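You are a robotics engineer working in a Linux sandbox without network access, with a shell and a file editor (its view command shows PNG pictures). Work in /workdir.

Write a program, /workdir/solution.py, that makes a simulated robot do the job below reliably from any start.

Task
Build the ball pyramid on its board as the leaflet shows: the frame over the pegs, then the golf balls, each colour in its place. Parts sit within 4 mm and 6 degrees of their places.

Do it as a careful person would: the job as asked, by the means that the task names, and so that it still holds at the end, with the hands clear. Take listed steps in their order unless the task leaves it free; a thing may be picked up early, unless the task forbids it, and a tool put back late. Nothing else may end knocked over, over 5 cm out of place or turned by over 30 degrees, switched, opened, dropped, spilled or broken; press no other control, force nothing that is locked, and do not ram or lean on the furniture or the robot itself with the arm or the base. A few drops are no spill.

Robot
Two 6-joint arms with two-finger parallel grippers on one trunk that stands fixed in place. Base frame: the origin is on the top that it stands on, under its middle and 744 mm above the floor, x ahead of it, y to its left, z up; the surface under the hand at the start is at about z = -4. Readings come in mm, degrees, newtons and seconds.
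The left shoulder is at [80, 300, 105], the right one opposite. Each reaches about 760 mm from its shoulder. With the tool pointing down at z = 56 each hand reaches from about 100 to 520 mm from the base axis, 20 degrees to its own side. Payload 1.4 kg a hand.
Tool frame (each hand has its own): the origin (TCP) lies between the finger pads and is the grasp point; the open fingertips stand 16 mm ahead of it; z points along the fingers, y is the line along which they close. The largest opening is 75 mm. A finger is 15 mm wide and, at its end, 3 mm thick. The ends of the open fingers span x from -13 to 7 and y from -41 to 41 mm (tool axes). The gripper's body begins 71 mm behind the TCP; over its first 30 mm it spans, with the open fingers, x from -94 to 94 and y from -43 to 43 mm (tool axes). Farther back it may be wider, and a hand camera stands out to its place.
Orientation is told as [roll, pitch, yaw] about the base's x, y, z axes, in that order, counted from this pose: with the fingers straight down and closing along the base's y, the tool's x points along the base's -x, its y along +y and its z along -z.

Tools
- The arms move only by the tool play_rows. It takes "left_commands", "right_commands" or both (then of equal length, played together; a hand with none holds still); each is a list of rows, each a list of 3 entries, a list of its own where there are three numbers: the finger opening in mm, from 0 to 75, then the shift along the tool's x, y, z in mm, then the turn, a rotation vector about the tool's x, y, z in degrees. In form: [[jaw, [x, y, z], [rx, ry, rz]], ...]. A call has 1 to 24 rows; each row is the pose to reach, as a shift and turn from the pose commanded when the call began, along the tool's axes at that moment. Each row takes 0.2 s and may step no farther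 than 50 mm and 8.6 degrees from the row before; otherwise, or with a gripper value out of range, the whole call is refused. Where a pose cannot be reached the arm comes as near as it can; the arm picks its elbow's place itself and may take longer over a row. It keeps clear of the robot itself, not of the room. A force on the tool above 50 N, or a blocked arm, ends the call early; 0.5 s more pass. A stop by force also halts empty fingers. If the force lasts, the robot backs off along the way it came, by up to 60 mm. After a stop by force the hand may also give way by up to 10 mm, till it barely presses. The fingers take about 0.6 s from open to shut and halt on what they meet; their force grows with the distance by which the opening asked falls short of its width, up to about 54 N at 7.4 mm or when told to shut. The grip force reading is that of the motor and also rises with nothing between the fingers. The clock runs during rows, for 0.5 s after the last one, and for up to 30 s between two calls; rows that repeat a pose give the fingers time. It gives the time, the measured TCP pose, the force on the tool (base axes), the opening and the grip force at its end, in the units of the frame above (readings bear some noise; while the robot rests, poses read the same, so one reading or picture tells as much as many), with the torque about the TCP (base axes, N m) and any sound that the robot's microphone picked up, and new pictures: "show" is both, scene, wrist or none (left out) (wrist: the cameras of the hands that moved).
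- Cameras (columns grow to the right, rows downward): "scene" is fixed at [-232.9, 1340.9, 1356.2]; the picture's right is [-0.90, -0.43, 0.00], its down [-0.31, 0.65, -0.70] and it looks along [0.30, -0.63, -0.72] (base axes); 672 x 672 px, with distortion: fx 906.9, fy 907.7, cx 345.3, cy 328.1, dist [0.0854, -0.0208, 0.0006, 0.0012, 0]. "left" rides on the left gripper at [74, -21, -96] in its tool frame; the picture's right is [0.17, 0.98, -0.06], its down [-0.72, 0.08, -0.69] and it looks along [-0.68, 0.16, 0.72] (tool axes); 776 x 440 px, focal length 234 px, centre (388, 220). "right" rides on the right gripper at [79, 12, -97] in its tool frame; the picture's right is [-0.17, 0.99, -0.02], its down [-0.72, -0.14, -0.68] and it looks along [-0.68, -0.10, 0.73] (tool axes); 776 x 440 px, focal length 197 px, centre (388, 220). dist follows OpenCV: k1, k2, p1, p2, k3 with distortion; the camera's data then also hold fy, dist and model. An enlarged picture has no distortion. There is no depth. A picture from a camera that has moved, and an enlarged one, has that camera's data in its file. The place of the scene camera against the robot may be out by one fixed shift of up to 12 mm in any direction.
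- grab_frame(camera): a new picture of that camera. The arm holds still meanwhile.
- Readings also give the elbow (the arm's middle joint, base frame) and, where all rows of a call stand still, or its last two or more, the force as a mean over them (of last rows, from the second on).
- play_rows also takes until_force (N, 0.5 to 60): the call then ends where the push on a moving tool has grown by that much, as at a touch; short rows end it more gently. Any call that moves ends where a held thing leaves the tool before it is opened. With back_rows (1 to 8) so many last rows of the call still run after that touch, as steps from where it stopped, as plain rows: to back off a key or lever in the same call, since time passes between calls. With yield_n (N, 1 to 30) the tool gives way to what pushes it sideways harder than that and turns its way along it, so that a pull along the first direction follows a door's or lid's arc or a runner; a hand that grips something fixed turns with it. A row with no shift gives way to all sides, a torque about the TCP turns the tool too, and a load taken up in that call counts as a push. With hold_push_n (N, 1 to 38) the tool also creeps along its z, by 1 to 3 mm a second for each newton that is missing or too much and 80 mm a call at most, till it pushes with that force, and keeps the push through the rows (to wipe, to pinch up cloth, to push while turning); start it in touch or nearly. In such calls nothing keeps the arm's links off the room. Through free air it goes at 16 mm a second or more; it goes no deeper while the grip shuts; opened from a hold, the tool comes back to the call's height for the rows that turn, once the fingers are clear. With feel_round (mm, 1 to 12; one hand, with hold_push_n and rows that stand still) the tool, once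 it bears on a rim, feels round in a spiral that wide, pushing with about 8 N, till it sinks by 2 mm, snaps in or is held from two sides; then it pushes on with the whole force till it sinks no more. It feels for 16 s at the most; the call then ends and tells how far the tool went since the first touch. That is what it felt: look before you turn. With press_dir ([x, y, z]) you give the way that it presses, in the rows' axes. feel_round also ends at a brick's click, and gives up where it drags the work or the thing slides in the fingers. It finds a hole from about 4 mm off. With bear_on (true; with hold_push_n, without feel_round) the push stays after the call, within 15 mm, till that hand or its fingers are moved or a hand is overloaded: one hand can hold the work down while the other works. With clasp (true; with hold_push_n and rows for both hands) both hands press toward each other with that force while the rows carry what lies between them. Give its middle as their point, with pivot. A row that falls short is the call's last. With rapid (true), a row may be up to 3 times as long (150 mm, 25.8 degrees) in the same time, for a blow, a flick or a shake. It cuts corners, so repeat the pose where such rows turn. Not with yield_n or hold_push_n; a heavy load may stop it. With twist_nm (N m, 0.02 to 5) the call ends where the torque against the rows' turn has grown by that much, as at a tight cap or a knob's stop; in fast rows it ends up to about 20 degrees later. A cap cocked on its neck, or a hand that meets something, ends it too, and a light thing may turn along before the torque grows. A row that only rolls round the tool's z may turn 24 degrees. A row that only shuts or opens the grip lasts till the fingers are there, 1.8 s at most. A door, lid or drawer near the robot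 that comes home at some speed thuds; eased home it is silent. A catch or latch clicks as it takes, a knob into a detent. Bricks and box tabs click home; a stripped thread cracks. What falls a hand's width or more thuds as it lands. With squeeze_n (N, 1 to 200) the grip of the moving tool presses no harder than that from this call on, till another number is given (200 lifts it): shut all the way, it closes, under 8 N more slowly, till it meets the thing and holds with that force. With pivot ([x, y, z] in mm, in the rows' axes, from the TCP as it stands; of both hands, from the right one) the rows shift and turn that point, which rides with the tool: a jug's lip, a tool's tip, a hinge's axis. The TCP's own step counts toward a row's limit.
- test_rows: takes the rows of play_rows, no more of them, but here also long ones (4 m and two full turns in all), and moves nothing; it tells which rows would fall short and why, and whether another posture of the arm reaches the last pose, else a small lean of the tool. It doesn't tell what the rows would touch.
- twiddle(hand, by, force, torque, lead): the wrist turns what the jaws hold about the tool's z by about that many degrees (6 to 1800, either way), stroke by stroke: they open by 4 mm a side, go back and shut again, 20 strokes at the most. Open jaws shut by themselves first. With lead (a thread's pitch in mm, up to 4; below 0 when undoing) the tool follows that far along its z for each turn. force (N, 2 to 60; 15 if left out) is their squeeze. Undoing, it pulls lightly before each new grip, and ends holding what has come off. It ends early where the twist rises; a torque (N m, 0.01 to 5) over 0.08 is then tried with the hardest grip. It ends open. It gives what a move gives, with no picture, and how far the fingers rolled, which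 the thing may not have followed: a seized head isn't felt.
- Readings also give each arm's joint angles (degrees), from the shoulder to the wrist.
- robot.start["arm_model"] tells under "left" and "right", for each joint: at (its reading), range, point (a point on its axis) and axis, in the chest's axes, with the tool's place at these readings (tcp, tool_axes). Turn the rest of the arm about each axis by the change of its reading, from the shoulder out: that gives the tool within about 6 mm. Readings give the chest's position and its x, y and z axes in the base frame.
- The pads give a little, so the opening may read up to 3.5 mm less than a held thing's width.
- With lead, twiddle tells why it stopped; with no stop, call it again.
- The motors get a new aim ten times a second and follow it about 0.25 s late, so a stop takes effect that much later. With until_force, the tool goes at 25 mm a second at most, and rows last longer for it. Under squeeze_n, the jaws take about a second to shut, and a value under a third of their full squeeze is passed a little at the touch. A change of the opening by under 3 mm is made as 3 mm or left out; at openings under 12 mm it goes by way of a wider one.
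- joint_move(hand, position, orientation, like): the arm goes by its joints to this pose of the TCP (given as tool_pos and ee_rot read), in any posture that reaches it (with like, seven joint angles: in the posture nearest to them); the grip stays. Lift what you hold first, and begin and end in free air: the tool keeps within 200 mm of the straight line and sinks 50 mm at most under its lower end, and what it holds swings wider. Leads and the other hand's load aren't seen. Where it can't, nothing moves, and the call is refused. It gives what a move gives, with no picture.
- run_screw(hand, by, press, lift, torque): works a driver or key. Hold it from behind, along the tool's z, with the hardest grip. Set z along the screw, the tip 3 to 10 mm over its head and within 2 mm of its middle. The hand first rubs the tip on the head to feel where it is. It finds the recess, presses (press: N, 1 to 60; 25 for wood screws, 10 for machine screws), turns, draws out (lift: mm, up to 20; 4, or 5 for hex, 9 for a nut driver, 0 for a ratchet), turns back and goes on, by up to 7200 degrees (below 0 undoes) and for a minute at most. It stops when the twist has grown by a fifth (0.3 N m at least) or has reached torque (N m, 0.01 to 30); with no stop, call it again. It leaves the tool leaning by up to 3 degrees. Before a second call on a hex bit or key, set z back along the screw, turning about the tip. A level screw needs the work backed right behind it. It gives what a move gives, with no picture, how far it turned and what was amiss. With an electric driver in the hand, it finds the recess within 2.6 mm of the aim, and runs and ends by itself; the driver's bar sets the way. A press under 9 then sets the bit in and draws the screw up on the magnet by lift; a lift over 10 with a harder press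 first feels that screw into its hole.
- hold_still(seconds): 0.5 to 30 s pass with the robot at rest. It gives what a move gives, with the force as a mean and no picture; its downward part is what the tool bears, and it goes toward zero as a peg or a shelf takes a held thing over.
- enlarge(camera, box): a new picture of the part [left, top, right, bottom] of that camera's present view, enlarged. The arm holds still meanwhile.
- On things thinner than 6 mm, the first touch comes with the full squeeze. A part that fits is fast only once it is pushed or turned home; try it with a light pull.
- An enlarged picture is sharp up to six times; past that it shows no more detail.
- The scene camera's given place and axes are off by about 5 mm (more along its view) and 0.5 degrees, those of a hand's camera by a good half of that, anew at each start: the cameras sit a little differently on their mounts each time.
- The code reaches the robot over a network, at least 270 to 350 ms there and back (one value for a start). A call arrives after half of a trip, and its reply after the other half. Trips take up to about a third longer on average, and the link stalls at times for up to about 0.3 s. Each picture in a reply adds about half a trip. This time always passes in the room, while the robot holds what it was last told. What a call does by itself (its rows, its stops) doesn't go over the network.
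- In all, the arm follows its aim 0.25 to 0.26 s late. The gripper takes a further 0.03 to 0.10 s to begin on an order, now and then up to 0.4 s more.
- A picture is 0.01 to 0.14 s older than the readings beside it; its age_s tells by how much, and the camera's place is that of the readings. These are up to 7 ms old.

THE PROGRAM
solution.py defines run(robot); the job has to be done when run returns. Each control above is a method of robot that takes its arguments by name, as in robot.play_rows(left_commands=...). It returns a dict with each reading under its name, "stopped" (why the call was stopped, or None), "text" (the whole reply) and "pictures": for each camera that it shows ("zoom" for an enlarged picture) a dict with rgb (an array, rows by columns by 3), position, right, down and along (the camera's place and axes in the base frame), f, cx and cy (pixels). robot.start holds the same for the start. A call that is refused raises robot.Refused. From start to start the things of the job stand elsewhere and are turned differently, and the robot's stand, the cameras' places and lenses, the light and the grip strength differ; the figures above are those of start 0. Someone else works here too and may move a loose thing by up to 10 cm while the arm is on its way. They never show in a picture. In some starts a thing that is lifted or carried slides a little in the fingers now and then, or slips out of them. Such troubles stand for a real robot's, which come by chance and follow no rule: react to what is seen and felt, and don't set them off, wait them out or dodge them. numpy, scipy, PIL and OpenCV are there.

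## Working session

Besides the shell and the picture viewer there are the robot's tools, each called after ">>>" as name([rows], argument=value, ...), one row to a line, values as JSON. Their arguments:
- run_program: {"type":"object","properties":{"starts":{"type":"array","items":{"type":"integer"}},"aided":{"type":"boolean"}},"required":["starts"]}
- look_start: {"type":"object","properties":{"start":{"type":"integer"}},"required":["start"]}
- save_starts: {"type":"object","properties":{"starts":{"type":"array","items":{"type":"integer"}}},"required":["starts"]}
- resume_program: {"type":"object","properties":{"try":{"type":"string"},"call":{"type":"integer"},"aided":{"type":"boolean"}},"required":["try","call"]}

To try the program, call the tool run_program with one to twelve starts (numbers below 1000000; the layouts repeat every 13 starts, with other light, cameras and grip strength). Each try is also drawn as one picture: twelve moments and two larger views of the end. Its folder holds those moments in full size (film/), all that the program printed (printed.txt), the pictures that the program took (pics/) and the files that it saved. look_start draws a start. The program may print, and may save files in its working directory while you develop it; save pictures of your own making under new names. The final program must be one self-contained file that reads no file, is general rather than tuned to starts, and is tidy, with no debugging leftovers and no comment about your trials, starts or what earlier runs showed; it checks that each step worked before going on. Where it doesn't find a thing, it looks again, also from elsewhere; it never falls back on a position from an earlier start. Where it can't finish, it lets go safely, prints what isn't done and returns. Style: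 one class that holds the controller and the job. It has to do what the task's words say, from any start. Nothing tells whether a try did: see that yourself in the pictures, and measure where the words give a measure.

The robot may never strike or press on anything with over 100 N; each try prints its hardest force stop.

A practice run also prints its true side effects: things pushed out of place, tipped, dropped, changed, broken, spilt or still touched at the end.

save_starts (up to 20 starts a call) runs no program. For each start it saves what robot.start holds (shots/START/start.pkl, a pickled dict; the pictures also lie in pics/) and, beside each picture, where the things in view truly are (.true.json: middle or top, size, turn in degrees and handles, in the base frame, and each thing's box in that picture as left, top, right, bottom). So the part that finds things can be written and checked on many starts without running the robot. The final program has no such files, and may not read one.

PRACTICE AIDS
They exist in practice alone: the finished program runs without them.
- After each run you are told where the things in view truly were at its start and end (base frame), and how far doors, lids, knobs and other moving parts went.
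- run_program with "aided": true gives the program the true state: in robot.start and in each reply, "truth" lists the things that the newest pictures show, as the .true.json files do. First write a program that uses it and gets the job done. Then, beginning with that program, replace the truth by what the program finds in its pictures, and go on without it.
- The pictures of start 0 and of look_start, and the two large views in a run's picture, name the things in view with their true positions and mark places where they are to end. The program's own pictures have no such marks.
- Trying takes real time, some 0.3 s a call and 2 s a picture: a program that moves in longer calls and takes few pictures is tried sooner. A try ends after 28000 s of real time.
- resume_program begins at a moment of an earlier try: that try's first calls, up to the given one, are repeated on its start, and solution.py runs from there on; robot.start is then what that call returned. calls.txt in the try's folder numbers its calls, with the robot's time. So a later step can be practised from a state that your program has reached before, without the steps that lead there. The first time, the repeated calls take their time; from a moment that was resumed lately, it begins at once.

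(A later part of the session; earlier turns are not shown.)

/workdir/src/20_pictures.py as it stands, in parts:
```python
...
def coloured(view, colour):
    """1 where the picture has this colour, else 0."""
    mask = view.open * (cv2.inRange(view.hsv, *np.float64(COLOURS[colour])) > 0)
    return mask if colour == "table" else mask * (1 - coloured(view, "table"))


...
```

```bash
cd /workdir && cat src/60_job.py; cat dev.py x3.py x5.py x6.py
```

```text
    # ------------------------------------------------------------ checking

    def locate_board(self, view):
        """Correct the board's pose from a view that shows a part of it, or where it has gone."""
        def refit(rough):
            level = untwist(twist(rough.pose) * [0, 0, 1, 1, 1, 0])
            level[2, 3] = self.table + self.scale * BOARD_HIGH
            fit = self.fit(view, self.pyramid_at(level), self.loose, (0.05, 0.05, 2, 5, 5, 0.5), 7, 3)
            note('  board', twist(inv(self.board.pose) @ fit.pose), 'sup %.2f' % fit.support, fit.shown)  #DEV
            return fit if fit.support > 0.6 and fit.shown > 60 else None

        fit = refit(self.board)
        found = not fit and self.search_board(view)
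        fit = refit(found) if found else fit
        self.board = fit or self.board
        return fit is not None

    def ball_sits(self, view, step):
        """Whether a step's ball is in its place, or None if the view can't tell."""
        ball = self.seated(step)
        fit = self.confirm(view, ball)
        if fit:
            return norm((fit.pose - ball.pose)[:3, 3] * [1, 1, 0.5]) < 6
        shades = self.shades(view, ball, step.kind, self.beside(ball))
        return False if len(shades) > 15 and shades.mean() < 0.2 else None

    def rail_sits(self, view, step):
        """Whether a step's rail is right down on its pegs, or None if the view can't tell.

        A rail that hangs on the pegs is listed as loose.
        """
        rail, fits = self.seated(step), []
        if parallax(rail, view) < 0.45:
            return None
        for first, second in corners((0, 8, 15), (0, 8, 15)):
            slope = np.degrees((first - second) / 2 / RAIL_HOLE[step.kind])
            guess = moved(rail, rail.pose @ shift(0, 0, (first + second) / 2) @ turn(0, slope, 0))
            fits.append(self.fit(view, [guess], self.beside(rail),
                                 (0.05, 0.3, 0.1, 0.5, 0.2, 0.3), 2.5))
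        fit = max(fits, key=lambda fit: fit.overall)
        note('  rail', step.kind, 'par %.2f' % parallax(rail, view), fits[0].shown, np.array([f.overall for f in fits]), truth_off(rail))  #DEV
        sits = fits[0].overall > max(0.65, fit.overall - 0.04)
        if not sits and fit.overall > 0.75:
            self.enter(fit)
        return sits

    def judge(self, view, steps):
        """Check these steps in a view.  What sits is no longer loose, and no rail is spare."""
        for step in steps:
            sits = (self.ball_sits if step.kind in BALL_COLOURS else self.rail_sits)(view, step)
            note('  JUDGED', step.kind, sits, truth_off(self.seated(step))) if sits is not None and sits != step.done else None  #DEV
            step.done = step.done if sits is None else sits
        kinds = BALL_COLOURS + tuple(step.kind for step in self.steps if not step.done)
        self.loose = [thing for thing in self.loose if thing.kind in kinds
                      and all(overlap(thing, part) < 0.4 for part in self.pyramid())]

    def inspect(self):
        """Look the board over from two places.  False if it wasn't seen where it stood."""
        arm, seen = self.nearest_arm(self.board), False
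        last = self.pyramid()[-1].kind
        if last in BALL_COLOURS:
            steps = [step for step in self.steps if step.kind in BALL_COLOURS]
            postures = self.viewpoints(arm, self.board.pose, 2)
        else:
            steps = [step for step in self.steps if step.kind in RAIL_HOLE][2 * (last == "light"):]
            lookouts = self.lookouts(arm, self.board.pose)
            postures = [max(lookouts, key=functools.partial(parallax, self.seated(step))).q
                        for step in steps[:2] if lookouts]
        for view in self.tour(arm, postures):
            if self.locate_board(view):
                seen = True
                self.judge(view, steps)
                self.observe(view)
        return seen

    def search(self):
        """Look the whole table over again."""
        note('SEARCH')  #DEV
        shots = self.survey()
        if any(map(self.locate_board, self.views(shots))):
            self.inspect()
        for view in self.views(shots):
            self.observe(view)
        for view in self.views(shots):
            self.seek_strays(view)
        note(' found', ''.join(sorted(t.kind[0] for t in self.loose)))  #DEV

    def look_round(self, arm, kind):
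        """Look from where a hand is, then from round that place while a part is missing."""
        def views():
            yield self.look(arm)
            place = shift(*self.tool(arm)[:2, 3], self.table)
            yield from self.tour(arm, self.viewpoints(arm, place, 3))

        for view in views():
            self.observe(view)
            self.seek_strays(view)
            note(' round', [(t.pose[:3, 3].round(), rolled(t), round(t.overall, 2), truth_off(t)) for t in self.loose if t.kind == kind and t.shot is view.shot], truth_tilt(kind), dict(self.missing()))  #DEV
            if kind not in self.missing():
                break

    # ------------------------------------------------------------ picking and placing

    def holds(self, arm):
        """Whether the fingers are still kept apart by the thing that they took."""
        if arm.held and not -6 < arm.width - extent(arm.held, 1) < 3:
            note('  LOST', arm.width, self.tool(arm)[:3, 3])  #DEV
            arm.held = None
        return arm.held is not None

    def shun(self, way):
        """Note that a way has failed."""
        self.mishaps.append(way.tool)
        return False

    def withdraw(self, arm):
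        return self.move(arm, self.approach(arm, self.tool(arm))[1:], pace=0.5)

    def pick(self, arm, thing, grip):
        """Look at a thing from close by, grip it and lift it."""
        way = None
        for looks in range(4):
            way = self.way(arm, thing, grip, way)
            if not way:
                return False
            if looks and abs(way.hover - arm.aim).max() < 9:
                break
            if looks == 3 or not self.travel(arm, way.hover, way.jaw):
                return self.shun(way)
            view = self.look(arm)
            was = thing.pose  #DEV
            self.observe(view)
            note('  hover', thing.kind, 'seen', thing.shot is view.shot, thing.pose[:3, 3], rolled(thing), 'moved', (thing.pose - was)[:3, 3], 'sup %.2f' % thing.support, thing.shown, 'truth', truth_off(thing))  #DEV
            if thing.shot is not view.shot:
                self.loose = without(self.loose, thing)
                return self.shun(way)
        arm.jaw = way.jaw
        if self.glide(arm, shift(0, 0, RISE) @ way.tool, 3) < 12:
            fit = self.fit(self.look(arm), [thing], without(self.scene(), thing),
                           (0.05, 0.05, 0.3, 2, 2, 1), 8, 4)
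            note('  rise', (fit.pose - thing.pose)[:3, 3], 'sup %.2f %.2f' % (fit.support, fit.overall), fit.shown)  #DEV
            tool = fit.pose @ inv(thing.pose) @ way.tool
            if fit.overall > 0.6 and self.glide(arm, tool, 3) < 6:
                self.set_jaw(arm, 0)
                arm.held = moved(thing, grip)
                note('  width', arm.width, round(extent(arm.held, 1), 1), (self.tool(arm) - tool)[:3, 3])  #DEV
                if self.holds(arm):
                    self.loose = without(self.loose, thing)
                else:
                    self.set_jaw(arm, way.jaw)
        self.withdraw(arm)
        return self.holds(arm) or self.shun(way)

    def measure_load(self, arm, view):
        """Correct the pose of the held thing, which may have slid or swung in the fingers.

        False if it is gone, or is a rail that can't be made out.
        """
        def best(changes, spread, reaches):
            pads = self.tool(arm) @ shift(0, 0, FINGERTIP / 2)
            guesses = [moved(load, pads @ turn(0, swing, 0) @ inv(pads) @ load.pose
                             @ shift(slide, 0, 0)) for swing, slide in changes]
            return max((self.fit(view, [guess], [], spread, reach, 3)
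                        for guess in guesses for reach in reaches), key=lambda fit: fit.support)

        view.load = []
        if not self.holds(arm):
            return False
        load, ball = self.carried(arm)[0], arm.held.kind in BALL_COLOURS
        spread = (0.1, 0.1, 0.1, 3, 1, 3) if ball else (0.1, 1, 0.5, 8, 1, 0.7)
        fit, least = best([(0, 0)], spread, (5, 10, 20)), 0.55
        plain = fit.support  #DEV
        if not ball and fit.support < 0.75:
            swung = best(corners(range(-45, 46, 5), range(-20, 21, 10)), spread, (10,))
            if swung.support > fit.support + 0.12:
                fit, least = swung, 0.72
        note('  load', twist(inv(arm.held.pose) @ inv(self.tool(arm)) @ fit.pose), '%.2f %.2f' % (plain, fit.support), fit.shown, truth_off(fit))  #DEV
        if fit.support > least:
            arm.held.pose = inv(self.tool(arm)) @ fit.pose
        view.load = self.carried(arm)
        return ball or fit.support > least

    def take_aim(self, arm):
        """Measure the held part and the board in one picture."""
        view = self.look(arm)
        return self.measure_load(arm, view) and self.locate_board(view)

    def seat_rail(self, arm, seat):
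        """Lower a rail over its pegs and let it go.  False if it missed them.

        The laps clear each other where the rails lie outwards, so a finger strokes it that way.
        """
        def press(offsets):
            tools = [seat @ shift(along, outwards * out, -2) @ to_tool for along, out in offsets]
            self.move(arm, [self.posture(arm, tool) for tool in tools], pace=0.08)

        to_tool = inv(arm.held.pose)
        outwards = np.sign(seat[:3, 1] @ (seat - self.board.pose)[:3, 3])
        self.glide(arm, seat @ shift(0, 0, 5) @ to_tool, 3)
        note('  engaged', round((self.carried(arm)[0].pose - seat)[2, 3], 1))  #DEV
        if not self.holds(arm) or (self.carried(arm)[0].pose - seat)[2, 3] > 13 * self.scale:
            return False
        press([(0, 3.5)])
        note('  seat', twist(inv(seat) @ self.carried(arm)[0].pose), 'F', LOG.last[arm.hand + '_force'])  #DEV
        self.release(arm, self.scale * RAIL_WIDE + 6)
        press([(0, 6), (5, 6), (-5, 6), (0, 0)])
        return True

    def release(self, arm, jaw):
        self.set_jaw(arm, jaw)
        arm.held = None

    def seat_ball(self, arm, seat, jaw):
        """Lower a ball into its place and let it go.  False if it didn't get there."""
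        there = self.glide(arm, seat @ inv(arm.held.pose), 2.5) < 9 and self.holds(arm)
        if there:
            self.release(arm, jaw)
        return there

    def set_down(self, arm, step, way):
        """Line the held part up over its place, lower it and let it go.  False if that failed."""
        on_board = inv(self.board.pose) @ way.tool @ arm.held.pose
        above = shift(0, 0, RISE - (RAIL_HIGH / 2 if step.kind == "light" else 0))
        for allowed in (2, 2, 2.5, 3, 3, 4):
            tool = above @ self.board.pose @ on_board @ inv(arm.held.pose)
            if self.glide(arm, tool, 1.3) > 15 or not self.take_aim(arm):
                break
            seat = self.board.pose @ on_board
            off = misplacement(self.carried(arm)[0], seat)
            note('  off', *off)  #DEV
            if max(*norm(off[:, :2], axis=1), np.ptp(off[:, 2]) / 3) < allowed:
                if (self.seat_ball(arm, seat, way.jaw) if step.kind in BALL_COLOURS
                        else self.seat_rail(arm, shift(0, 0, -way.drop) @ seat)):
                    return True
                if not self.holds(arm):
                    break
        return False

    def place(self, arm, step):
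        """Set the held part into its place on the board, and see whether it sits."""
        way = None
        for looks in range(4):
            way = self.way(arm, self.seated(step), arm.held.pose, way)
            if not way:
                return False
            if looks and abs(way.hover - arm.aim).max() < 9:
                break
            if looks == 3 or not (self.travel(arm, way.hover) and self.take_aim(arm)):
                return self.shun(way)
        note('  way %.1f' % way.cost, way.hover, 'drop %.0f' % (way.tool @ arm.held.pose - self.seated(step).pose)[2, 3])  #DEV
        step.done = self.set_down(arm, step, way)
        self.withdraw(arm)
        view = self.look(arm)
        if step.done and self.locate_board(view):
            self.judge(view, [step])
            self.observe(view)
        note('  placed', step.done, 'truth', truth_off(self.seated(step)))  #DEV
        return step.done or self.shun(way)

    def lay_down(self, arm, spot):
        """Lay the held thing on the table if the spot is in reach and proves to be free."""
        way = self.holds(arm) and self.way(arm, spot, arm.held.pose)
        if not way or not self.travel(arm, way.hover):
            return
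        view = self.look(arm)
        if self.measure_load(arm, view):
            way = self.way(arm, spot, arm.held.pose, way) or way
        self.observe(view)
        note('  lay', spot.pose[:3, 3], round(gap(spot, self.scene())), way.hover, way.drop)  #DEV
        if gap(spot, self.scene()) < 15 or not (self.holds(arm) and self.travel(arm, way.hover)):
            return
        if all(self.glide(arm, shift(0, 0, up) @ way.tool, 3) < np.inf
               for up in (RISE, -way.drop - 2)):
            self.release(arm, way.jaw)
            self.glide(arm, self.tool(arm) @ shift(0, 0, -15), np.inf)
        self.withdraw(arm)

    def let_go(self, arm):
        """Lay down what a hand holds, somewhere ahead of it."""
        if self.holds(arm):
            ahead = self.tool(arm, MID_REACH + SWING * arm.q)[:2, 3]
            for spot in self.free_spots(moved(arm.held, TOOL_DOWN @ arm.held.pose), ahead, 20):
                self.lay_down(arm, spot)

    # ------------------------------------------------------------ the job

    def open_steps(self):
        """The steps that come next: those of one kind, but the middle ball on its own."""
        undone = [step for step in self.steps if not step.done]
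        if undone and not undone[0].seat[:2, 3].any():
            return undone[:1]
        return [step for step in undone if step.kind == undone[0].kind]

    def next_move(self):
        """A plan to seat a part; else to turn one over, bring it within reach or clear its way."""
        def precedence(part):
            remoteness = norm((part.pose - self.board.pose)[:2, 3])
            on_top = part.kind in RAIL_HOLE and self.raised(part)
            return on_top * part.pose[2, 3], remoteness < 120, remoteness

        def aside(thing):
            spots = self.free_spots(thing, HANDOVER, 10 if rolled(thing) else 5)
            return self.plan(thing, spots, np.inf)

        seats = [self.seated(step) for step in self.open_steps()]
        parts = sorted((thing for thing in self.loose if thing.kind == seats[0].kind),
                       key=precedence, reverse=True)
        blockers = [thing for thing in self.loose if gap(thing, seats + parts) < 8]
        awkward = [part for part in parts if self.stretch(self.nearest_arm(self.board), part) > 520]
        for limit, movable in ((EASY, awkward), (np.inf, blockers + parts)):
            for part in parts:
                free = [seat for seat in seats if gap(seat, without(self.loose, part)) > -2]
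                plan = aside(part) if rolled(part) else self.plan(part, free, limit)
                if plan:
                    return plan
            for plan in filter(None, map(aside, movable)):
                return plan
        return None

    def advance(self):
        """Make one move and check it.  False if the table has to be searched."""
        plan = self.next_move()
        note('STEP', plan and (plan.thing.kind, plan.arm.hand, plan.thing.pose[:3, 3], rolled(plan.thing), plan.goal.pose[:3, 3], round(float(plan.cost), 1)))  #DEV
        if not plan:
            return False
        arm, kind = plan.arm, plan.thing.kind
        step = self.pick(arm, plan.thing, plan.grip) and getattr(plan.goal, "step", None)
        note(' PICK FAILED') if step is False else None  #DEV
        if step and self.place(arm, step):
            stage_done = all(other.done for other in self.steps if other.kind == kind)
            return self.inspect() if stage_done and kind in ("dark", "light", "pink") else True
        note(' PLACE FAILED') if step else None  #DEV
        if not step:
            self.lay_down(arm, plan.goal)
        self.let_go(arm)
        self.look_round(arm, kind)
        return not step or self.inspect()

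    def build(self):
        """Work until the pyramid stands, or until it no longer grows."""
        if not any(self.learn_scene() for _ in SURVEY_OFFSETS):
            return
        most, setbacks = 0, 0
        while setbacks < PATIENCE and self.open_steps():
            if not self.advance():
                self.search()
            if any(map(self.holds, self.arms.values())):
                break
            count = sum(step.done for step in self.steps)
            most, setbacks = (count, 0) if count > most else (most, setbacks + 1)

    def finish(self):
        """Put down what is held, draw the hands back and say what is left to do."""
        for arm in self.arms.values():
            self.let_go(arm)
            self.park(arm)
        left = [step.kind + (" rail" if step.kind in RAIL_HOLE else " ball")
                for step in self.steps if not step.done]
        print("Not in place: " + ", ".join(left) if left else "The pyramid is built.")


def run(robot):
    builder = PyramidBuilder(robot)
    try:
        builder.build()
    finally:
        builder.finish()


import pickle, time, traceback
np.set_printoptions(precision=2, suppress=True, linewidth=200)
class Logger:
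    def __init__(s, robot):
        s.r = robot; s.start = robot.start; s.Refused = robot.Refused; s.log = [('start', {}, s.strip(robot.start))]; s.last = robot.start
    def strip(s, r):
        r = dict(r); r['pictures'] = {k: {a: b for a, b in p.items() if a != 'rgb'} for k, p in (r.get('pictures') or {}).items()}; return r
    def __getattr__(s, name):
        def call(**kw):
            r = getattr(s.r, name)(**kw); s.log.append((name, kw, s.strip(r))); s.last = r; return r
        return call
LOG = None
def note(*a):
    with open('notes.txt', 'a') as f: print('[%d %.0fs]' % (len(LOG.log) - 1, LOG.last.get('time', 0)), *a, file=f)
def run(robot):
    global LOG
    LOG = Logger(robot)
    try:
        main(LOG)
    except Exception:
        print(traceback.format_exc()[-900:]); note(traceback.format_exc())
    finally:
        pickle.dump(LOG.log, open('log.pkl', 'wb'))
def truth_off(t):
    T = [np.array(x['centre']) - t.pose[:3, 3] for x in LOG.last.get('truth') or [] if t.kind in x['name']]
    return min(T, key=norm).round(1) if T else None
_learn = PyramidBuilder.learn_scene
def _learn_and_save(b):
    ok = _learn(b)
    if ok: pickle.dump((b.scale, b.table, b.board.pose, {h: a.faults for h, a in b.arms.items()}), open('cal.pkl', 'wb'))
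    return ok
PyramidBuilder.learn_scene = _learn_and_save
def truth_tilt(kind):
    return [(x['centre'], x['tilt']) for x in LOG.last.get('truth') or [] if kind in x['name'] and 'rail' in x['name']]
def main(robot):
    b = PyramidBuilder(robot)
    b.build()
    b.finish()
class Dropper(PyramidBuilder):
    drops, kinds, rate = 3, ('dark', 'light'), 1 / 30
    def send(self, arm, postures, **o):
        if arm.held and arm.held.kind in self.kinds and arm.jaw == 0 and len(postures) > 4 and self.drops and not rolled(moved(arm.held, TOOL_DOWN @ arm.held.pose)) and self.dice.random() < len(postures) * self.rate:
            self.drops -= 1; k = self.dice.integers(2, len(postures) - 1)
            super().send(arm, postures[:k]); arm.jaw = arm.width + 6
            super().send(arm, postures[k:k + 2]); arm.jaw = 0
            super().send(arm, [arm.aim] * 3); arm.aim = arm.q
            note(' DROPPED', arm.held.kind, self.tool(arm)[:3, 3], arm.width)
            return Record(arrived=False, pictures={})
        return super().send(arm, postures, **o)
def main(robot):
    b = Dropper(robot); b.dice = np.random.default_rng(int(robot.start['pictures']['left']['rgb'].sum()))
    b.steps = b.steps[:4]
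    b.build()
    b.finish()
    import resource; note('END', resource.getrusage(0).ru_maxrss // 1000, 'MB', round(time.process_time()), 'cpu')
def main(robot):
    b = Dropper(robot); b.dice = np.random.default_rng(int(robot.start['pictures']['left']['rgb'].sum()))
    b.kinds, b.rate, b.drops = BALL_COLOURS, 1 / 250, 3
    b.build()
    b.finish()
    import resource; note('END', resource.getrusage(0).ru_maxrss // 1000, 'MB', round(time.process_time()), 'cpu')
```

```bash
cd /workdir && grep -n "STEP\|FAILED\|SEARCH\|DROPPED\|JUDGED\|found\|scene\|LOST\|STOPPED\|NO ROUTE\|REFUSED\|END" runs/015_start63/notes.txt | sed 's/array(//g;s/np.float64//g;s/  */ /g' | cut -c1-170
```

```text
1:[51 161s] scene ddlloooopwwwwwyyyy [0, 0, 0, 0] scale 0.934 table -3.7 1.7
2:[51 161s] STEP ('dark', 'right', [322.33, -19.79, 3.95]), 0, [ 353.07, -355.79, 23.88]), 1.8)
20:[70 234s] STEP ('dark', 'right', [326.18, -92.78, 3.07]), 0, [ 350.66, -187.28, 24.44]), 1.8)
46:[91 282s] STEP ('light', 'right', [ 361.44, -462.26, 3.85]), 0, [ 429.48, -271.32, 24.14]), 1.8)
66:[110 322s] STEP ('light', 'right', [ 367.15, -416.67, 3.97]), 0, [ 274.95, -272.3 , 25.2 ]), 1.8)
91:[133 375s] STEP ('white', 'right', [ 331.26, -612.35, 19.85]), 0, [ 352.84, -271.65, 32.51]), 2.0)
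109:[150 407s] STEP ('white', 'right', [ 99.88, -445.86, 15.22]), 0, [ 394.22, -270.73, 31.45]), 2.4)
115:[159 426s] DROPPED white [ 97.06 -434.74 96.61] 0.0
116:[159 426s] LOST 0.0 [ 97.06 -434.74 96.61]
117:[159 426s] PICK FAILED
119:[160 428s] STEP ('white', 'right', [ 99.25, -438.78, 15.97]), 0, [ 394.22, -270.73, 31.45]), 4.0)
135:[175 461s] STEP ('white', 'right', [ 164.11, -450.86, 15.55]), 0, [ 309.23, -271.74, 31.49]), 2.4)
152:[191 495s] STEP ('white', 'right', [176.64, -88. , 16.89]), 0, [ 351.52, -229.08, 30.92]), 3.4)
168:[206 527s] STEP ('white', 'right', [ 512.7 , -238.55, 15.4 ]), 0, [ 352.26, -314.39, 31.71]), 3.5)
184:[221 558s] STEP ('orange', 'right', [252.14, 255.27, 15.22]), 0, [ 395. , -228.12, 32.08]), 8.1)
201:[237 610s] STEP ('orange', 'right', [264.51, 187.7 , 15.7 ]), 0, [ 395.24, -313.93, 31.61]), 7.7)
218:[253 657s] STEP ('orange', 'right', [502.22, -13.53, 15.68]), 0, [ 309.58, -314.59, 31.59]), 8.3)
234:[268 698s] STEP ('orange', 'right', [ 529.68, -348.11, 15.22]), 0, [ 308.72, -228.92, 31.58]), 8.3)
250:[283 732s] STEP ('yellow', 'right', [396.41, 210.21, 15.68]), 0, [ 373.24, -292.52, 56.79]), 4.6)
268:[300 773s] STEP ('yellow', 'left', [613.02, 62.33, 15.22]), 0, [ 330.29, -249.62, 57.23]), 8.4)
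277:[313 814s] DROPPED yellow [ 331.73 -237.17 101.99] 0.0
279:[315 817s] PLACE FAILED
280:[315 817s] LOST 0.0 [ 329.43 -210.23 160.95]
287:[329 865s] STEP ('yellow', 'right', [ 512.27, -426.93, 15.33]), 0, [ 330.69, -292.76, 57.28]), 2.6)
308:[347 908s] STEP ('yellow', 'right', [ 656.3 , -631.62, 16.09]), 0, [330. , -20. , 16.22]), 10.8)
323:[370 969s] STEP ('yellow', 'right', [328.82, -19.54, 15.22]), 0, [ 373.18, -249.15, 56.79]), 5.2)
339:[385 1008s] STEP None
340:[385 1008s] SEARCH
344:[414 1087s] found py
345:[414 1087s] STEP None
346:[414 1087s] SEARCH
351:[443 1172s] found py
352:[443 1172s] STEP None
353:[443 1172s] SEARCH
357:[472 1256s] found py
358:[472 1256s] STEP None
359:[472 1256s] SEARCH
363:[501 1337s] found opyy
364:[501 1337s] STEP ('yellow', 'right', [ 322.22, -267.95, 82.67]), 0, [ 330.15, -248.89, 57.07]), 11.6)
366:[503 1356s] PICK FAILED
368:[504 1358s] STEP None
369:[504 1358s] SEARCH
373:[533 1437s] found py
374:[533 1437s] STEP None
375:[533 1437s] SEARCH
380:[562 1522s] found py
381:[562 1522s] STEP None
382:[562 1522s] SEARCH
386:[591 1604s] found py
387:[591 1604s] STEP None
388:[591 1604s] SEARCH
392:[620 1686s] found pyy
393:[620 1686s] STEP ('yellow', 'right', [ 322.09, -268.84, 82.36]), 0, [ 330.41, -250.18, 56.55]), 11.9)
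395:[622 1702s] PICK FAILED
397:[623 1704s] STEP None
398:[623 1704s] SEARCH
402:[652 1780s] found py
403:[652 1780s] STEP None
404:[652 1780s] SEARCH
409:[681 1864s] found py
410:[681 1864s] STEP None
411:[681 1864s] SEARCH
415:[710 1949s] found opy
416:[710 1949s] STEP None
417:[710 1949s] SEARCH
421:[739 2033s] found opyy
422:[739 2033s] STEP ('yellow', 'right', [ 321.33, -267.49, 83.77]), 0, [ 330.69, -251.14, 57.04]), 12.6)
424:[741 2058s] PICK FAILED
426:[742 2060s] STEP None
427:[742 2060s] SEARCH
431:[771 2137s] found opy
432:[772 2147s] END 316 MB 418 cpu
```

```bash
cd /workdir && sed -n '266,372p' runs/015_start63/notes.txt | grep -v glide | sed 's/array(//g;s/np.float64//g;s/  */ /g' | cut -c1-220
```

```text
[300 773s] board [ 0.02 -0. 0.21 -1.59 0.05 0.66] sup 0.88 846
[300 773s] placed True truth [235.4 348.1 -41.3]
[300 773s] STEP ('yellow', 'left', [613.02, 62.33, 15.22]), 0, [ 330.29, -249.62, 57.23]), 8.4)
[303 794s] hover yellow seen True [609.23 53.31 18.47] 0 moved [-3.79 -9.02 3.25] sup 1.00 48 truth [-0.2 2.7 -2.5]
[305 798s] rise [-0.08 0.42 -0.07] sup 1.00 1.00 48
[307 801s] width 38.7 39.8 [ 0.03 -1.37 0.95]
[310 809s] load [-0. 0. 0. 0.76 -1.06 -3.12] 0.93 0.93 29 [-2. 1.5 -1. ]
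[310 809s] board [-0.11 0.02 0.02 0.93 1.18 0.72] sup 0.87 647
[310 809s] way 1.7 [-55.62 42.31 54.69 40.11 -27.82 -25.24] drop 2
[313 814s] DROPPED yellow [ 331.73 -237.17 101.99] 0.0
[315 817s] placed False truth [394.5 279.6 -42. ]
[315 817s] PLACE FAILED
[315 817s] LOST 0.0 [ 329.43 -210.23 160.95]
[316 818s] round [] [] {'yellow': 1}
[318 827s] round [] [] {'yellow': 1}
[320 831s] round [] [] {'yellow': 1}
[323 841s] round [] [] {'yellow': 1}
[326 854s] board [ 0.04 -0.01 0.02 -2. 0. -1.08] sup 0.93 1195
[329 865s] board [ 0.03 -0.02 0.17 1.25 -1.27 0.39] sup 0.84 1059
[329 865s] STEP ('yellow', 'right', [ 512.27, -426.93, 15.33]), 0, [ 330.69, -292.76, 57.28]), 2.6)
[331 879s] hover yellow seen True [ 511.56 -428.35 15.65] 0 moved [-0.72 -1.42 0.33] sup 1.00 48 truth [-137.6 134.4 41.3]
[333 883s] rise [-0.36 0.06 0.39] sup 1.00 1.00 48
[335 887s] width 38.7 39.8 [-0.27 1.01 1.06]
[338 893s] load [-0. -0. 0. 0.91 -0.15 -2.45] 0.78 0.78 27 [ 50.4 -0.2 -78.5]
[338 893s] board [ 0.09 0.04 0.15 -0.47 0.1 -0.42] sup 0.87 937
[338 893s] way 2.0 [ 1.59 -9.63 107.39 64.33 -0.34 1.24] drop 4
[340 896s] load [-0. -0. -0. 0.64 0.65 -1.23] 0.89 0.89 27 [ 42.9 -3. -31.2]
[340 896s] board [ 0.03 0.03 -0.14 0.5 -0.44 -0.3 ] sup 0.85 811
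[340 896s] off [ 0.8 1.89 27.66] [ 0.8 1.89 27.66]
[343 901s] load [ 0. 0. -0. -0.37 -0.96 0.31] 1.00 1.00 27 [ 44.6 -0.4 -30.2]
[343 901s] board [ 0. -0. -0.19 0.85 -0.03 0.13] sup 0.85 806
[343 901s] off [-0.77 -0.01 26.6 ] [-0.77 -0.01 26.6 ]
[347 908s] board [-0.01 -0.04 0.15 -1.1 0.58 0.04] sup 0.89 1022
[347 908s] placed True truth [43.2 -1.5 0.3]
[347 908s] STEP ('yellow', 'right', [ 656.3 , -631.62, 16.09]), 0, [330. , -20. , 16.22]), 10.8)
[349 921s] hover yellow seen True [ 655.29 -632.36 17.2 ] 0 moved [-1.01 -0.74 1.11] sup 1.00 48 truth [-1.3 -0.6 -1.2]
[351 924s] rise [ 0.55 -0.6 -0.25] sup 1.00 1.00 47
[353 928s] width 38.7 39.8 [0.13 0.31 1.18]
[356 936s] load [ 0. 0. 0. -1.1 0.83 -0.68] 1.00 1.00 26 [ 0.4 -1.6 1.1]
[356 936s] lay [330. -20. 16.22] 128 [47.31 17.12 89.16 55.62 -0.61 -0.01] 0
[363 949s] round [([330., -20., 16.]), 0, (1.0), [-0.2, -1.8, 0.2]))] [] {'yellow': 1}
[365 956s] round [([329., -20., 15.]), 0, (1.0), [ 1.3, -2.4, 0.8]))] [] {'yellow': 1}
[367 959s] round [] [] {'yellow': 1}
[370 969s] round [([329., -20., 15.]), 0, (1.0), [ 1.2, -2.5, 0.8]))] [] {'yellow': 1}
[370 969s] STEP ('yellow', 'right', [328.82, -19.54, 15.22]), 0, [ 373.18, -249.15, 56.79]), 5.2)
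[372 983s] hover yellow seen True [329.46 -19.56 15.52] 0 moved [ 0.64 -0.03 0.3 ] sup 1.00 48 truth [ 0.5 -2.4 0.5]
[374 987s] rise [-0.23 -0.69 0.33] sup 1.00 1.00 48
[376 991s] width 38.7 39.8 [0.05 0.06 0.13]
[379 998s] load [-0. 0. -0. -0.69 0.16 -0.48] 1.00 1.00 26 [-0.2 -0.9 0.1]
[379 998s] board [-0.12 0.08 -0.25 0.9 -0.08 0.47] sup 0.91 776
[379 998s] way 2.0 [ 1.87 5.81 92.98 77.27 21.95 91.48] drop 4
[381 1002s] load [-0. 0. -0. 1.47 0.03 -1.11] 1.00 1.00 27 [-0.3 -3.3 1.4]
[381 1002s] board [-0.01 0.07 0.31 -1.21 -0.12 -0.38] sup 0.92 638
[381 1002s] off [-0.71 1.2 27.71] [-0.71 1.2 27.71]
[385 1008s] board [ 0.01 -0.07 -0.33 1.39 0.04 0.17] sup 0.94 763
[385 1008s] placed True truth [-0.2 -1.6 -0. ]
[385 1008s] STEP None
[385 1008s] SEARCH
[409 1068s] board [ 0.02 -0.08 -0.09 -0.85 -1.46 0.57] sup 0.83 1174
[411 1076s] board [-0.2 -0.05 0.3 0.99 0.52 -0.03] sup 0.85 1172
[414 1087s] board [ 0.27 0.05 -0.32 -0.11 0.75 -0.65] sup 0.89 1174
[414 1087s] found py
[414 1087s] STEP None
[414 1087s] SEARCH
[438 1155s] board [-0.09 -0.02 0. 0. -0. -0.59] sup 0.00 3
[438 1155s] board [-0.06 0.01 0.31 -2.1 1.95 0.85] sup 0.84 1165
[441 1167s] board [-0.04 0.02 0. 0.55 -1.23 -0.07] sup 0.90 1057
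[443 1172s] board [ 0.07 -0.06 -0.15 0.46 -0.77 -0.77] sup 0.87 1073
[443 1172s] found py
[443 1172s] STEP None
[443 1172s] SEARCH
[467 1237s] board [ 0. 0.05 -0.14 0.45 -0.75 0.72] sup 0.85 1177
[469 1246s] board [-0.09 0.01 0.31 -0.92 1.84 -0.56] sup 0.87 1116
[472 1256s] board [ 0.04 -0.04 -0.51 1.6 -0.45 0.14] sup 0.86 1132
[472 1256s] found py
[472 1256s] STEP None
[472 1256s] SEARCH
[496 1322s] board [ 0. 0.01 0.3 0.22 -0.25 -1.07] sup 0.77 689
[499 1332s] board [-0.01 0.03 0.35 -1.93 0.79 2.65] sup 0.90 1213
[501 1337s] board [ 0.04 -0.03 -0.44 -0.09 -1.13 -1.69] sup 0.88 1077
[501 1337s] found opyy
[501 1337s] STEP ('yellow', 'right', [ 322.22, -267.95, 82.67]), 0, [ 330.15, -248.89, 57.07]), 11.6)
[503 1356s] hover yellow seen False [ 322.22 -267.95 82.67] 0 moved [0. 0. 0.] sup 0.77 29 truth [ 50.8 16. -25.7]
[503 1356s] PICK FAILED
[504 1358s] round [] [] {}
[504 1358s] STEP None
[504 1358s] SEARCH
[528 1418s] board [-0.02 0.02 -0.08 1.32 -1.56 0.63] sup 0.82 1134
[530 1427s] board [-0.04 0.01 0.41 -0.81 2.4 -0.2 ] sup 0.84 1084
[533 1437s] board [ 0.04 -0.05 -0.51 1.55 -0.54 -0.78] sup 0.88 1075
```

View /workdir/runs/015_start63/film.png

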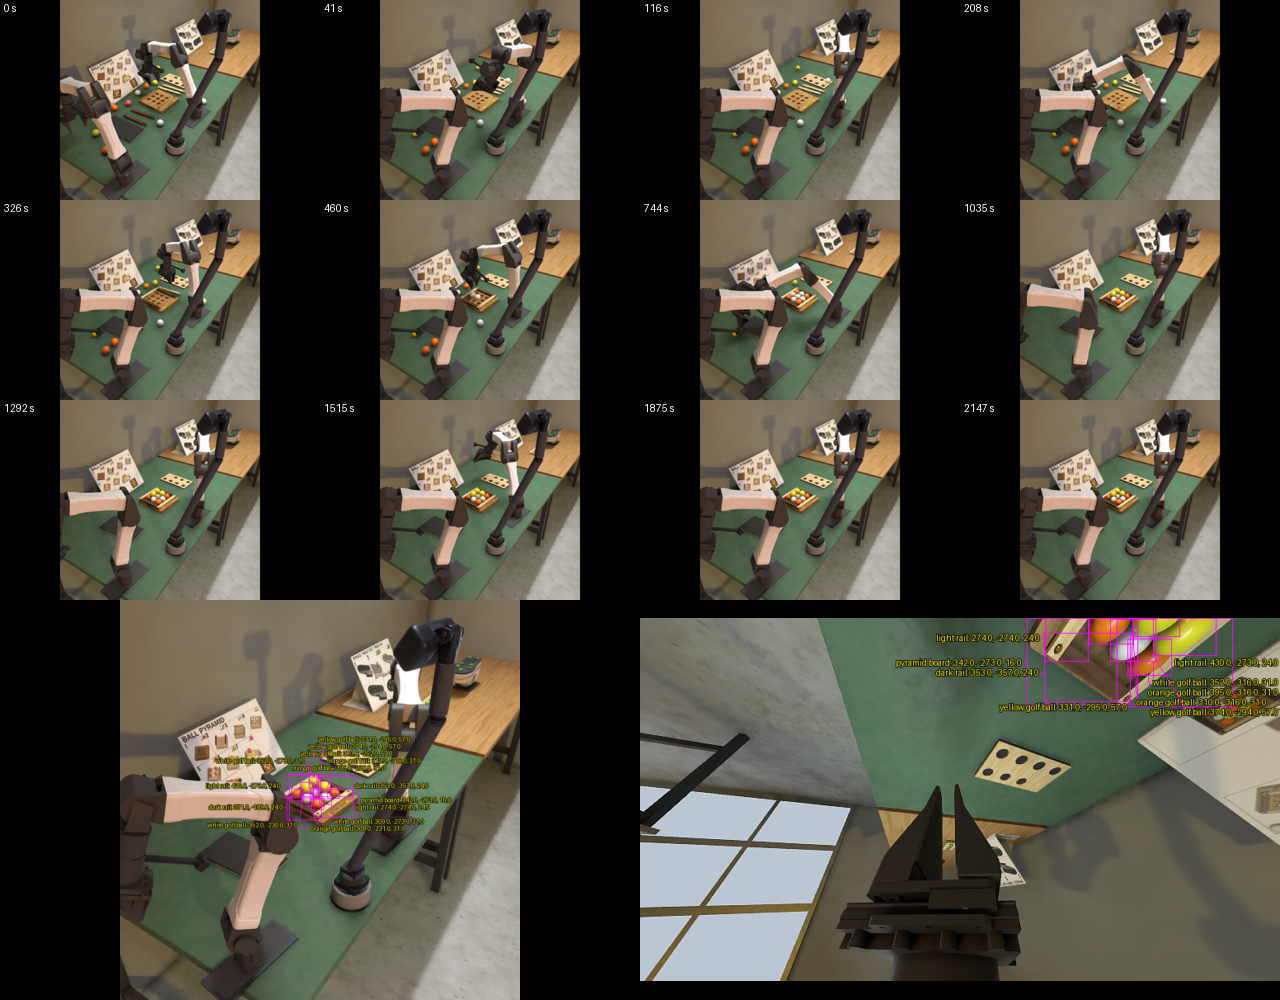

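```bash
cd /workdir && cat t_lib.py && cat t_mv.py && ./py t_mv.py runs/015_start63 yellow 300 420 2>&1 | tail -30 | cut -c1-200
```

```text
import glob
open('v/all.py','w').write(''.join(open(f).read() for f in sorted(glob.glob('src/*.py'))))
exec(compile(''.join(open(f).read() for f in sorted(glob.glob('src/*.py'))),'v/all.py','exec'))
def note(*a): pass
def truth_off(t): return None
def truth_tilt(t): return None
import collections
LOG=Record(last=collections.defaultdict(int))
import pickle,time,sys,json
np.set_printoptions(precision=2,suppress=True,linewidth=200)
SC=[0.999,0.98,0.954,0.961,1.077,1.029,0.949,1.045,1.007,0.989,0.94,0.931,0.984]
def truth(i):
    T={}
    for k in (i%13,i%13+13):
      for f in glob.glob(f'shots/{k}/pics/*.true.json'):
        for t in json.load(open(f))['things']: T[(t['name'],tuple(t['centre']))]=t
    return list(T.values())
def _view_of(b,arm,c):
    shot=make_shot(c,arm);shot.robot=b.robot_solids(arm)+arm_solids(arm.hand,arm.q)[:3];shot.load=[]
    return make_view(shot,arm.faults)
PyramidBuilder.view_of=_view_of
def load8(i):
    b=PyramidBuilder(Record(start=pickle.load(open(f'shots/{i}/start.pkl','rb'))));V=[]
    for h,r,c in pickle.load(open(f'runs/008_start{i}/log.pkl','rb'))[:8]:
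        b.take_readings(r);V.append(b.view_of(b.arms[h],c))
    return b,V
def load8c(i):
    b,V=load8(i);b.scale,b.table,P,F=pickle.load(open('v/cal8.pkl','rb'))[i];b.board=b.thing('board',P)
    for h in F:b.arms[h].faults=F[h]
    for v in V:v.pose=true_camera(v,F[v.hand])
    return b,V
def truth_things(i,b):
    T=truth(i);tb=[t for t in T if 'board' in t['name']][0];s=SC[i%13]
    B=shift(*tb['centre'][:2],tb['foot_top_z'][0]+20*s)@turn(0,0,tb['yaw'])@shift(0,11*s,0);W=b.board.pose@inv(B)
    return [Record(kind=t['name'].split()[0],pose=W@shift(*t['centre'])@turn(0,0,t['yaw'] or 0)) for t in T if 'board' not in t['name']]
def draw(b,v,things,zoom=1,text=None):
    im=np.uint8(np.clip(cv2.cvtColor(v.lab,cv2.COLOR_Lab2BGR)*255,0,255));im=cv2.resize(im,None,fx=zoom,fy=zoom,interpolation=cv2.INTER_CUBIC)
    for t in things:
        E=outline(t,v.pose[:3,3])[:,:3];ok=b.in_sight(v,E,things)
        for p in (project(v,E[ok])+.5)*zoom: cv2.circle(im,(int(p[0]),int(p[1])),0 if zoom<2 else 1,(255,255,0) if t.kind!='white' else (0,0,255),-1)
        if hasattr(t,'label'): p=project(v,t.pose[:3,3])*zoom;cv2.putText(im,t.label,(int(p[0])+8,int(p[1])),0,.4,(0,255,255),1)
    if text: cv2.putText(im,text,(4,14),0,.5,(0,255,255),1)
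    return im
def sheet(ims,cols,name='v/a.png'):
    ims=list(ims)+[ims[0]*0]*(-len(ims)%cols);cv2.imwrite(name,np.vstack([np.hstack(ims[i:i+cols]) for i in range(0,len(ims),cols)]))
def load_log(d):
    L=pickle.load(open(d+'/log.pkl','rb'));P={k:sorted(glob.glob(f'{d}/pics/*_{k}.png'),key=lambda f:int(f.split('/')[-1].split('_')[0])) for k in ('left','right','scene','zoom')}
    for _,_,r in L:
        for k,p in r['pictures'].items(): p['file']=P[k].pop(0) if P[k] else None
    return L
def with_pics(d,n,r):
    r=dict(r);r['pictures']={k:dict(p,rgb=cv2.imread(p['file'])[:,:,::-1].copy()) for k,p in r['pictures'].items()};return r
def load_run(d,upto=9999):
    L=load_log(d);b=PyramidBuilder(Record(start=with_pics(d,0,L[0][2])));V=[]
    for n,(name,kw,r) in enumerate(L[:upto]):
        if n and r['pictures']:
            b.take_readings(r)
            for h,c in with_pics(d,n,r)['pictures'].items():
                v=b.view_of(b.arms[h],c);v.n=n;V.append(v)
    return b,V
def load9(i):
    b,V=load_run(f'runs/009_start{i}');b.scale,b.table,P,F,_=pickle.load(open('v/cal9.pkl','rb'))[i];b.board=b.thing('board',P)
    for h in F:b.arms[h].faults=F[h]
    for v in V:v.pose=true_camera(v,F[v.hand])
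    return b,V
def angles(b,arm,tool):
    z=turn(0,0,-b.bearing(arm,tool[:3,3]))@tool
    return '%3.0f %3.0f %4.0f'%(np.degrees(np.arcsin(z[0,2])),np.degrees(np.arcsin(z[1,2])),b.posture(arm,tool)[5])
def pic(d,n,box=None,zoom=1):
    L=load_log(d);im=cv2.imread(list(L[n][2]['pictures'].values())[0]['file'])
    if box: im=im[box[1]:box[3],box[0]:box[2]]
    im=cv2.resize(im,None,fx=zoom,fy=zoom,interpolation=cv2.INTER_CUBIC);cv2.putText(im,f'{d[5:]} {n}',(4,14),0,.5,(0,255,255),1);return im
class Replay:
    """Feeds a logged run back to the program; raises StopIteration at call `upto`."""
    class Refused(Exception): pass
    def __init__(s,d,upto=9999):
        s.d=d;s.L=load_log(d);s.start=with_pics(d,0,s.L[0][2]);s.n=0;s.upto=upto
    def play_rows(s,**kw):
        s.n+=1
        if s.n>s.upto or s.n>=len(s.L): raise StopIteration
        return with_pics(s.d,s.n,s.L[s.n][2])
class Views:
    """Lazy views of a logged run, by call number."""
    def __init__(s,d):
        s.d=d;s.L=load_log(d);s.b=b=PyramidBuilder(Record(start=with_pics(d,0,s.L[0][2])));s.shots={}
        for n,(name,kw,r) in enumerate(s.L):
            if n:
                b.take_readings(r)
                for h,c in r['pictures'].items():
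                    if c['file'] and h in b.arms:
                        arm=b.arms[h];shot=make_shot(dict(c,rgb=None),arm);shot.file=c['file'];shot.n=n
                        shot.robot=b.robot_solids(arm)+arm_solids(arm.hand,arm.q)[:3];shot.load=[];s.shots[n]=shot
        s.calls=sorted(s.shots)
    def shot(s,n):
        return Record(**{**vars(s.shots[n]),'rgb':cv2.imread(s.shots[n].file)[:,:,::-1].copy()})
    def __getitem__(s,n):
        shot=s.shot(n);return make_view(shot,s.b.arms[shot.hand].faults)
    def truth(s,n,name=''):
        return [t for t in s.L[n][2].get('truth') or [] if name in t['name']]
def load_cal(d):
    """Builder calibrated as in the run (cached), and all views by call number."""
    import os
    V=Views(d);b=V.b;f=d+'/cal.pkl'
    if not os.path.exists(f):
        b.board=b.thing('board',np.eye(4));F=list(filter(None,(b.search_board(V[n]) for n in V.calls[:20])))
        b.board=max(F,key=lambda x:(x.support-.8)*x.shown)
        for x in F:
            if norm(twist(inv(b.board.pose)@x.pose)*[5,5,5,1,1,1])<120:b.note_board(x)
        b.calibrate();pickle.dump((b.scale,b.table,b.board.pose,{h:a.faults for h,a in b.arms.items()}),open(f,'wb'))
    b.scale,b.table,P,F=pickle.load(open(f,'rb'));b.board=b.thing('board',P)
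    for h in F:b.arms[h].faults=F[h]
    return b,V
"""Print what the truth says of things, call by call: t_mv.py dir name first last"""
from t_lib import *
L=load_log(sys.argv[1])
for n in range(int(sys.argv[3]),min(len(L),int(sys.argv[4])+1)):
    r=L[n][2];h='left' if 'left_commands' in L[n][1] else 'right'
    print(n,round(r['time']),h,np.round(r[h+'_tool_pos']),r[h+'_width'],np.round(r[h+'_force']),[(x['centre'],x['yaw']) for x in r.get('truth') or [] if sys.argv[2] in x['name']] if r['pictures'] else '',r.get('sound') or '')
391 1028 left [345. 250. 281.] 14.1 [ 0. -0. -0.] [([726.0, 29.0, 16.0], -78.0), ([373.0, -252.0, 57.0], 19.0)] 
392 1031 left [314. 434. 282.] 14.1 [ 0. -0.  1.]  
393 1032 left [314. 434. 282.] 14.1 [ 1. -1.  1.] [([726.0, 29.0, 16.0], -78.0), ([373.0, -252.0, 57.0], 19.0)] 
394 1035 left [173. 563. 282.] 14.1 [ 2. -1.  0.]  
395 1036 left [173. 563. 282.] 14.1 [1. 0. 0.] [([726.0, 29.0, 16.0], -78.0), ([373.0, -252.0, 57.0], 19.0)] 
396 1038 left [-14. 577. 283.] 14.1 [2. 1. 3.]  
397 1039 left [-14. 577. 283.] 14.1 [1. 0. 1.] [([373.0, -252.0, 57.0], 19.0), ([374.0, -294.0, 57.0], -127.0)] 
398 1044 left [155. 464. 236.] 14.1 [ 0. -2. -2.]  
399 1048 right [ 284. -355.  250.] 13.6 [-1. -1. -3.]  
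400 1052 right [256. -88. 279.] 13.6 [-0. -2. -2.]  
401 1054 right [256. -88. 279.] 13.6 [-0. -1. -1.] [([373.0, -252.0, 57.0], 19.0), ([374.0, -294.0, 57.0], -127.0)] 
402 1056 right [ 346. -251.  280.] 13.6 [-1.  0. -2.]  
403 1057 right [ 346. -251.  280.] 13.6 [-0. -1. -2.] [([373.0, -252.0, 57.0], 19.0), ([374.0, -294.0, 57.0], -127.0)] 
404 1060 right [ 314. -437.  280.] 13.6 [0. 1. 0.]  
405 1061 right [ 314. -437.  280.] 13.6 [ 1.  1. -0.] [([373.0, -252.0, 57.0], 19.0), ([374.0, -294.0, 57.0], -127.0), ([331.0, -295.0, 57.0], -160.0)] 
406 1063 right [ 176. -565.  281.] 13.6 [ 3. -2.  4.]  
407 1064 right [ 176. -565.  281.] 13.6 [ 2. -0.  1.] [([373.0, -252.0, 57.0], 19.0), ([374.0, -294.0, 57.0], -127.0), ([331.0, -295.0, 57.0], -160.0)] 
408 1067 right [ -10. -580.  282.] 13.6 [ 1. -1.  2.]  
409 1068 right [ -10. -580.  282.] 13.6 [ 0. -0.  1.] [([373.0, -252.0, 57.0], 19.0), ([374.0, -294.0, 57.0], -127.0), ([331.0, -295.0, 57.0], -160.0)] 
410 1075 right [ 416. -139.  110.] 13.6 [-1.  0. -0.]  
411 1076 right [ 416. -138.  110.] 13.6 [-0. -0.  1.] [([373.0, -252.0, 57.0], 19.0), ([374.0, -294.0, 57.0], -127.0)] 
412 1082 right [ 357. -188.  172.] 13.6 [2. 1. 0.]  
413 1086 right [ 345. -172.  251.] 13.6 [-2.  1. -1.]  
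414 1087 right [ 345. -172.  251.] 13.6 [0. 1. 1.] [([726.0, 29.0, 16.0], -78.0), ([373.0, -252.0, 57.0], 19.0)] 
415 1099 right [ 157. -466.  236.] 13.6 [-2.  2. -5.]  
416 1104 left [289. 277. 251.] 14.1 [ 1. -1.  1.]  
417 1109 left [ 83.  10. 280.] 14.1 [ 2.  2. -4.]  
418 1110 left [ 83.   9. 280.] 14.1 [ 1.  1. -2.] [([726.0, 29.0, 16.0], -78.0), ([373.0, -252.0, 57.0], 19.0)] 
419 1113 left [255.  84. 279.] 14.1 [-2.  2. -3.]  
420 1114 left [255.  84. 279.] 14.1 [-1.  0. -1.] [([726.0, 29.0, 16.0], -78.0), ([373.0, -252.0, 57.0], 19.0)] 
```

```bash
cd /workdir && for s in 58 59 60 64 66 67 69; do echo == $s; grep -n "FAILED\|SEARCH\|DROPPED\|JUDGED\|found\|scene\|LOST\|STOPPED\|NO ROUTE\|REFUSED\|END" runs/015_start$s/notes.txt | sed 's/array(//g;s/np.float64//g;s/  */ /g' | cut -c1-150 | head -24; done
```

```text
== 58
1:[50 151s] scene ddlloooopwwwwwyyyy [0, 0, 0, 0] scale 0.951 table -4.5 1.4
137:[177 463s] DROPPED white [ 339.64 -548.05 78.83] 0.0
138:[177 463s] LOST 0.0 [ 339.64 -548.05 78.83]
139:[177 463s] PICK FAILED
186:[222 553s] DROPPED white [ 488.39 -190.63 74.59] 0.0
187:[222 553s] LOST 0.0 [ 488.39 -190.63 74.59]
188:[222 553s] PICK FAILED
382:[410 1027s] END 275 MB 220 cpu
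== 59
1:[102 320s] scene ddlloooopwwwwwyyyy [0, 0, 0, 0] scale 1.050 table -6.1 3.1
177:[273 747s] DROPPED orange [454.71 475.61 128.78] 0.0
178:[273 747s] PLACE FAILED
179:[273 747s] LOST 0.0 [454.71 475.61 128.78]
275:[369 999s] DROPPED yellow [244.34 255.54 75.4 ] 43.5
353:[446 1182s] END 281 MB 247 cpu
== 60
1:[52 163s] scene ddlloooopwwwwwyyyy [0, 0, 0, 0] scale 1.006 table -7.6 3.8
246:[286 742s] DROPPED yellow [ 389.38 -230.6 157.47] 0.0
247:[286 742s] PLACE FAILED
248:[286 742s] LOST 0.0 [ 389.38 -230.6 157.47]
252:[292 763s] JUDGED orange False [ 2.3 -0.3 -2.4]
254:[292 763s] SEARCH
257:[318 835s] JUDGED orange True [ 2. -1.6 -1.7]
259:[321 845s] found pyyyy
339:[399 1037s] DROPPED pink [458.47 78.6 90.4 ] 0.0
340:[399 1037s] LOST 0.0 [458.47 78.6 90.4 ]
341:[399 1037s] PICK FAILED
356:[415 1076s] DROPPED pink [ 292.69 -270.91 99.32] 41.6
374:[436 1130s] END 350 MB 238 cpu
== 64
1:[54 170s] scene ddlloooopwwwwwyyyy [0, 0, 0, 0] scale 0.988 table -5.5 1.2
106:[149 416s] PICK FAILED
227:[267 709s] DROPPED orange [106.18 478.81 160.5 ] 0.0
228:[267 709s] PLACE FAILED
229:[267 709s] LOST 0.0 [106.18 478.81 160.5 ]
239:[284 766s] DROPPED orange [235.71 239.38 137.05] 0.0
240:[284 766s] PLACE FAILED
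241:[284 766s] LOST 0.0 [235.71 239.38 137.05]
244:[287 777s] JUDGED orange True [-0.1 -1.7 -2.5]
328:[371 1012s] END 253 MB 256 cpu
== 66
1:[55 181s] scene ddlloooopwwwwwyyyy [0, 0, 0, 0] scale 0.979 table -3.9 5.2
211:[249 657s] DROPPED orange [254.46 324.34 79.89] 0.0
212:[249 657s] LOST 0.0 [254.46 324.34 79.89]
213:[249 657s] PICK FAILED
328:[360 956s] DROPPED yellow [ 314.65 -115.45 157.95] 0.0
329:[360 956s] PLACE FAILED
330:[360 956s] LOST 0.0 [ 314.65 -115.45 157.95]
338:[373 1002s] SEARCH
342:[401 1080s] found p
344:[401 1080s] SEARCH
348:[430 1167s] found opyy
351:[432 1184s] PICK FAILED
355:[435 1197s] PICK FAILED
362:[447 1242s] PICK FAILED
365:[448 1244s] SEARCH
369:[474 1311s] found p
371:[474 1311s] SEARCH
375:[502 1392s] found p
377:[502 1392s] SEARCH
381:[530 1472s] found py
384:[532 1489s] PICK FAILED
390:[540 1512s] SEARCH
394:[568 1592s] found opy
397:[570 1613s] PICK FAILED
== 67
1:[53 171s] scene ddlloooopwwwwwyyyy [0, 0, 0, 0] scale 0.960 table -7.7 1.1
113:[158 432s] DROPPED white [311.17 87.36 120.67] 0.0
114:[158 432s] PLACE FAILED
115:[158 432s] LOST 0.0 [311.17 87.36 120.67]
140:[186 521s] STOPPED None time: 520.9
150:[186 521s] PICK FAILED
153:[187 522s] NO ROUTE [ 87.47 26.28 73.19 65.44 -18.99 -56.5 ] [ 89.06 23.14 83.31 57.82 25.98 108.09]
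154:[187 522s] PICK FAILED
280:[308 821s] DROPPED orange [354.01 225.75 70.52] 0.0
282:[310 824s] PLACE FAILED
283:[310 824s] LOST 0.0 [345.52 226.88 142.48]
286:[314 837s] JUDGED orange True [ 0.5 1.8 -0.1]
340:[365 967s] DROPPED yellow [283.36 207.81 66.62] 39.6
404:[428 1116s] END 255 MB 270 cpu
== 69
1:[52 164s] scene ddlloooopwwwwwyyyy [0, 0, 0, 0] scale 1.076 table -2.9 1.9
148:[194 508s] DROPPED white [ 427.71 -315.8 127.5 ] 0.0
149:[194 508s] PLACE FAILED
150:[194 508s] LOST 0.0 [ 427.71 -315.8 127.5 ]
198:[250 659s] DROPPED orange [ 371.68 -299.5 122.23] 0.0
199:[250 659s] PLACE FAILED
200:[250 659s] LOST 0.0 [ 371.68 -299.5 122.23]
386:[435 1129s] END 308 MB 230 cpu
```

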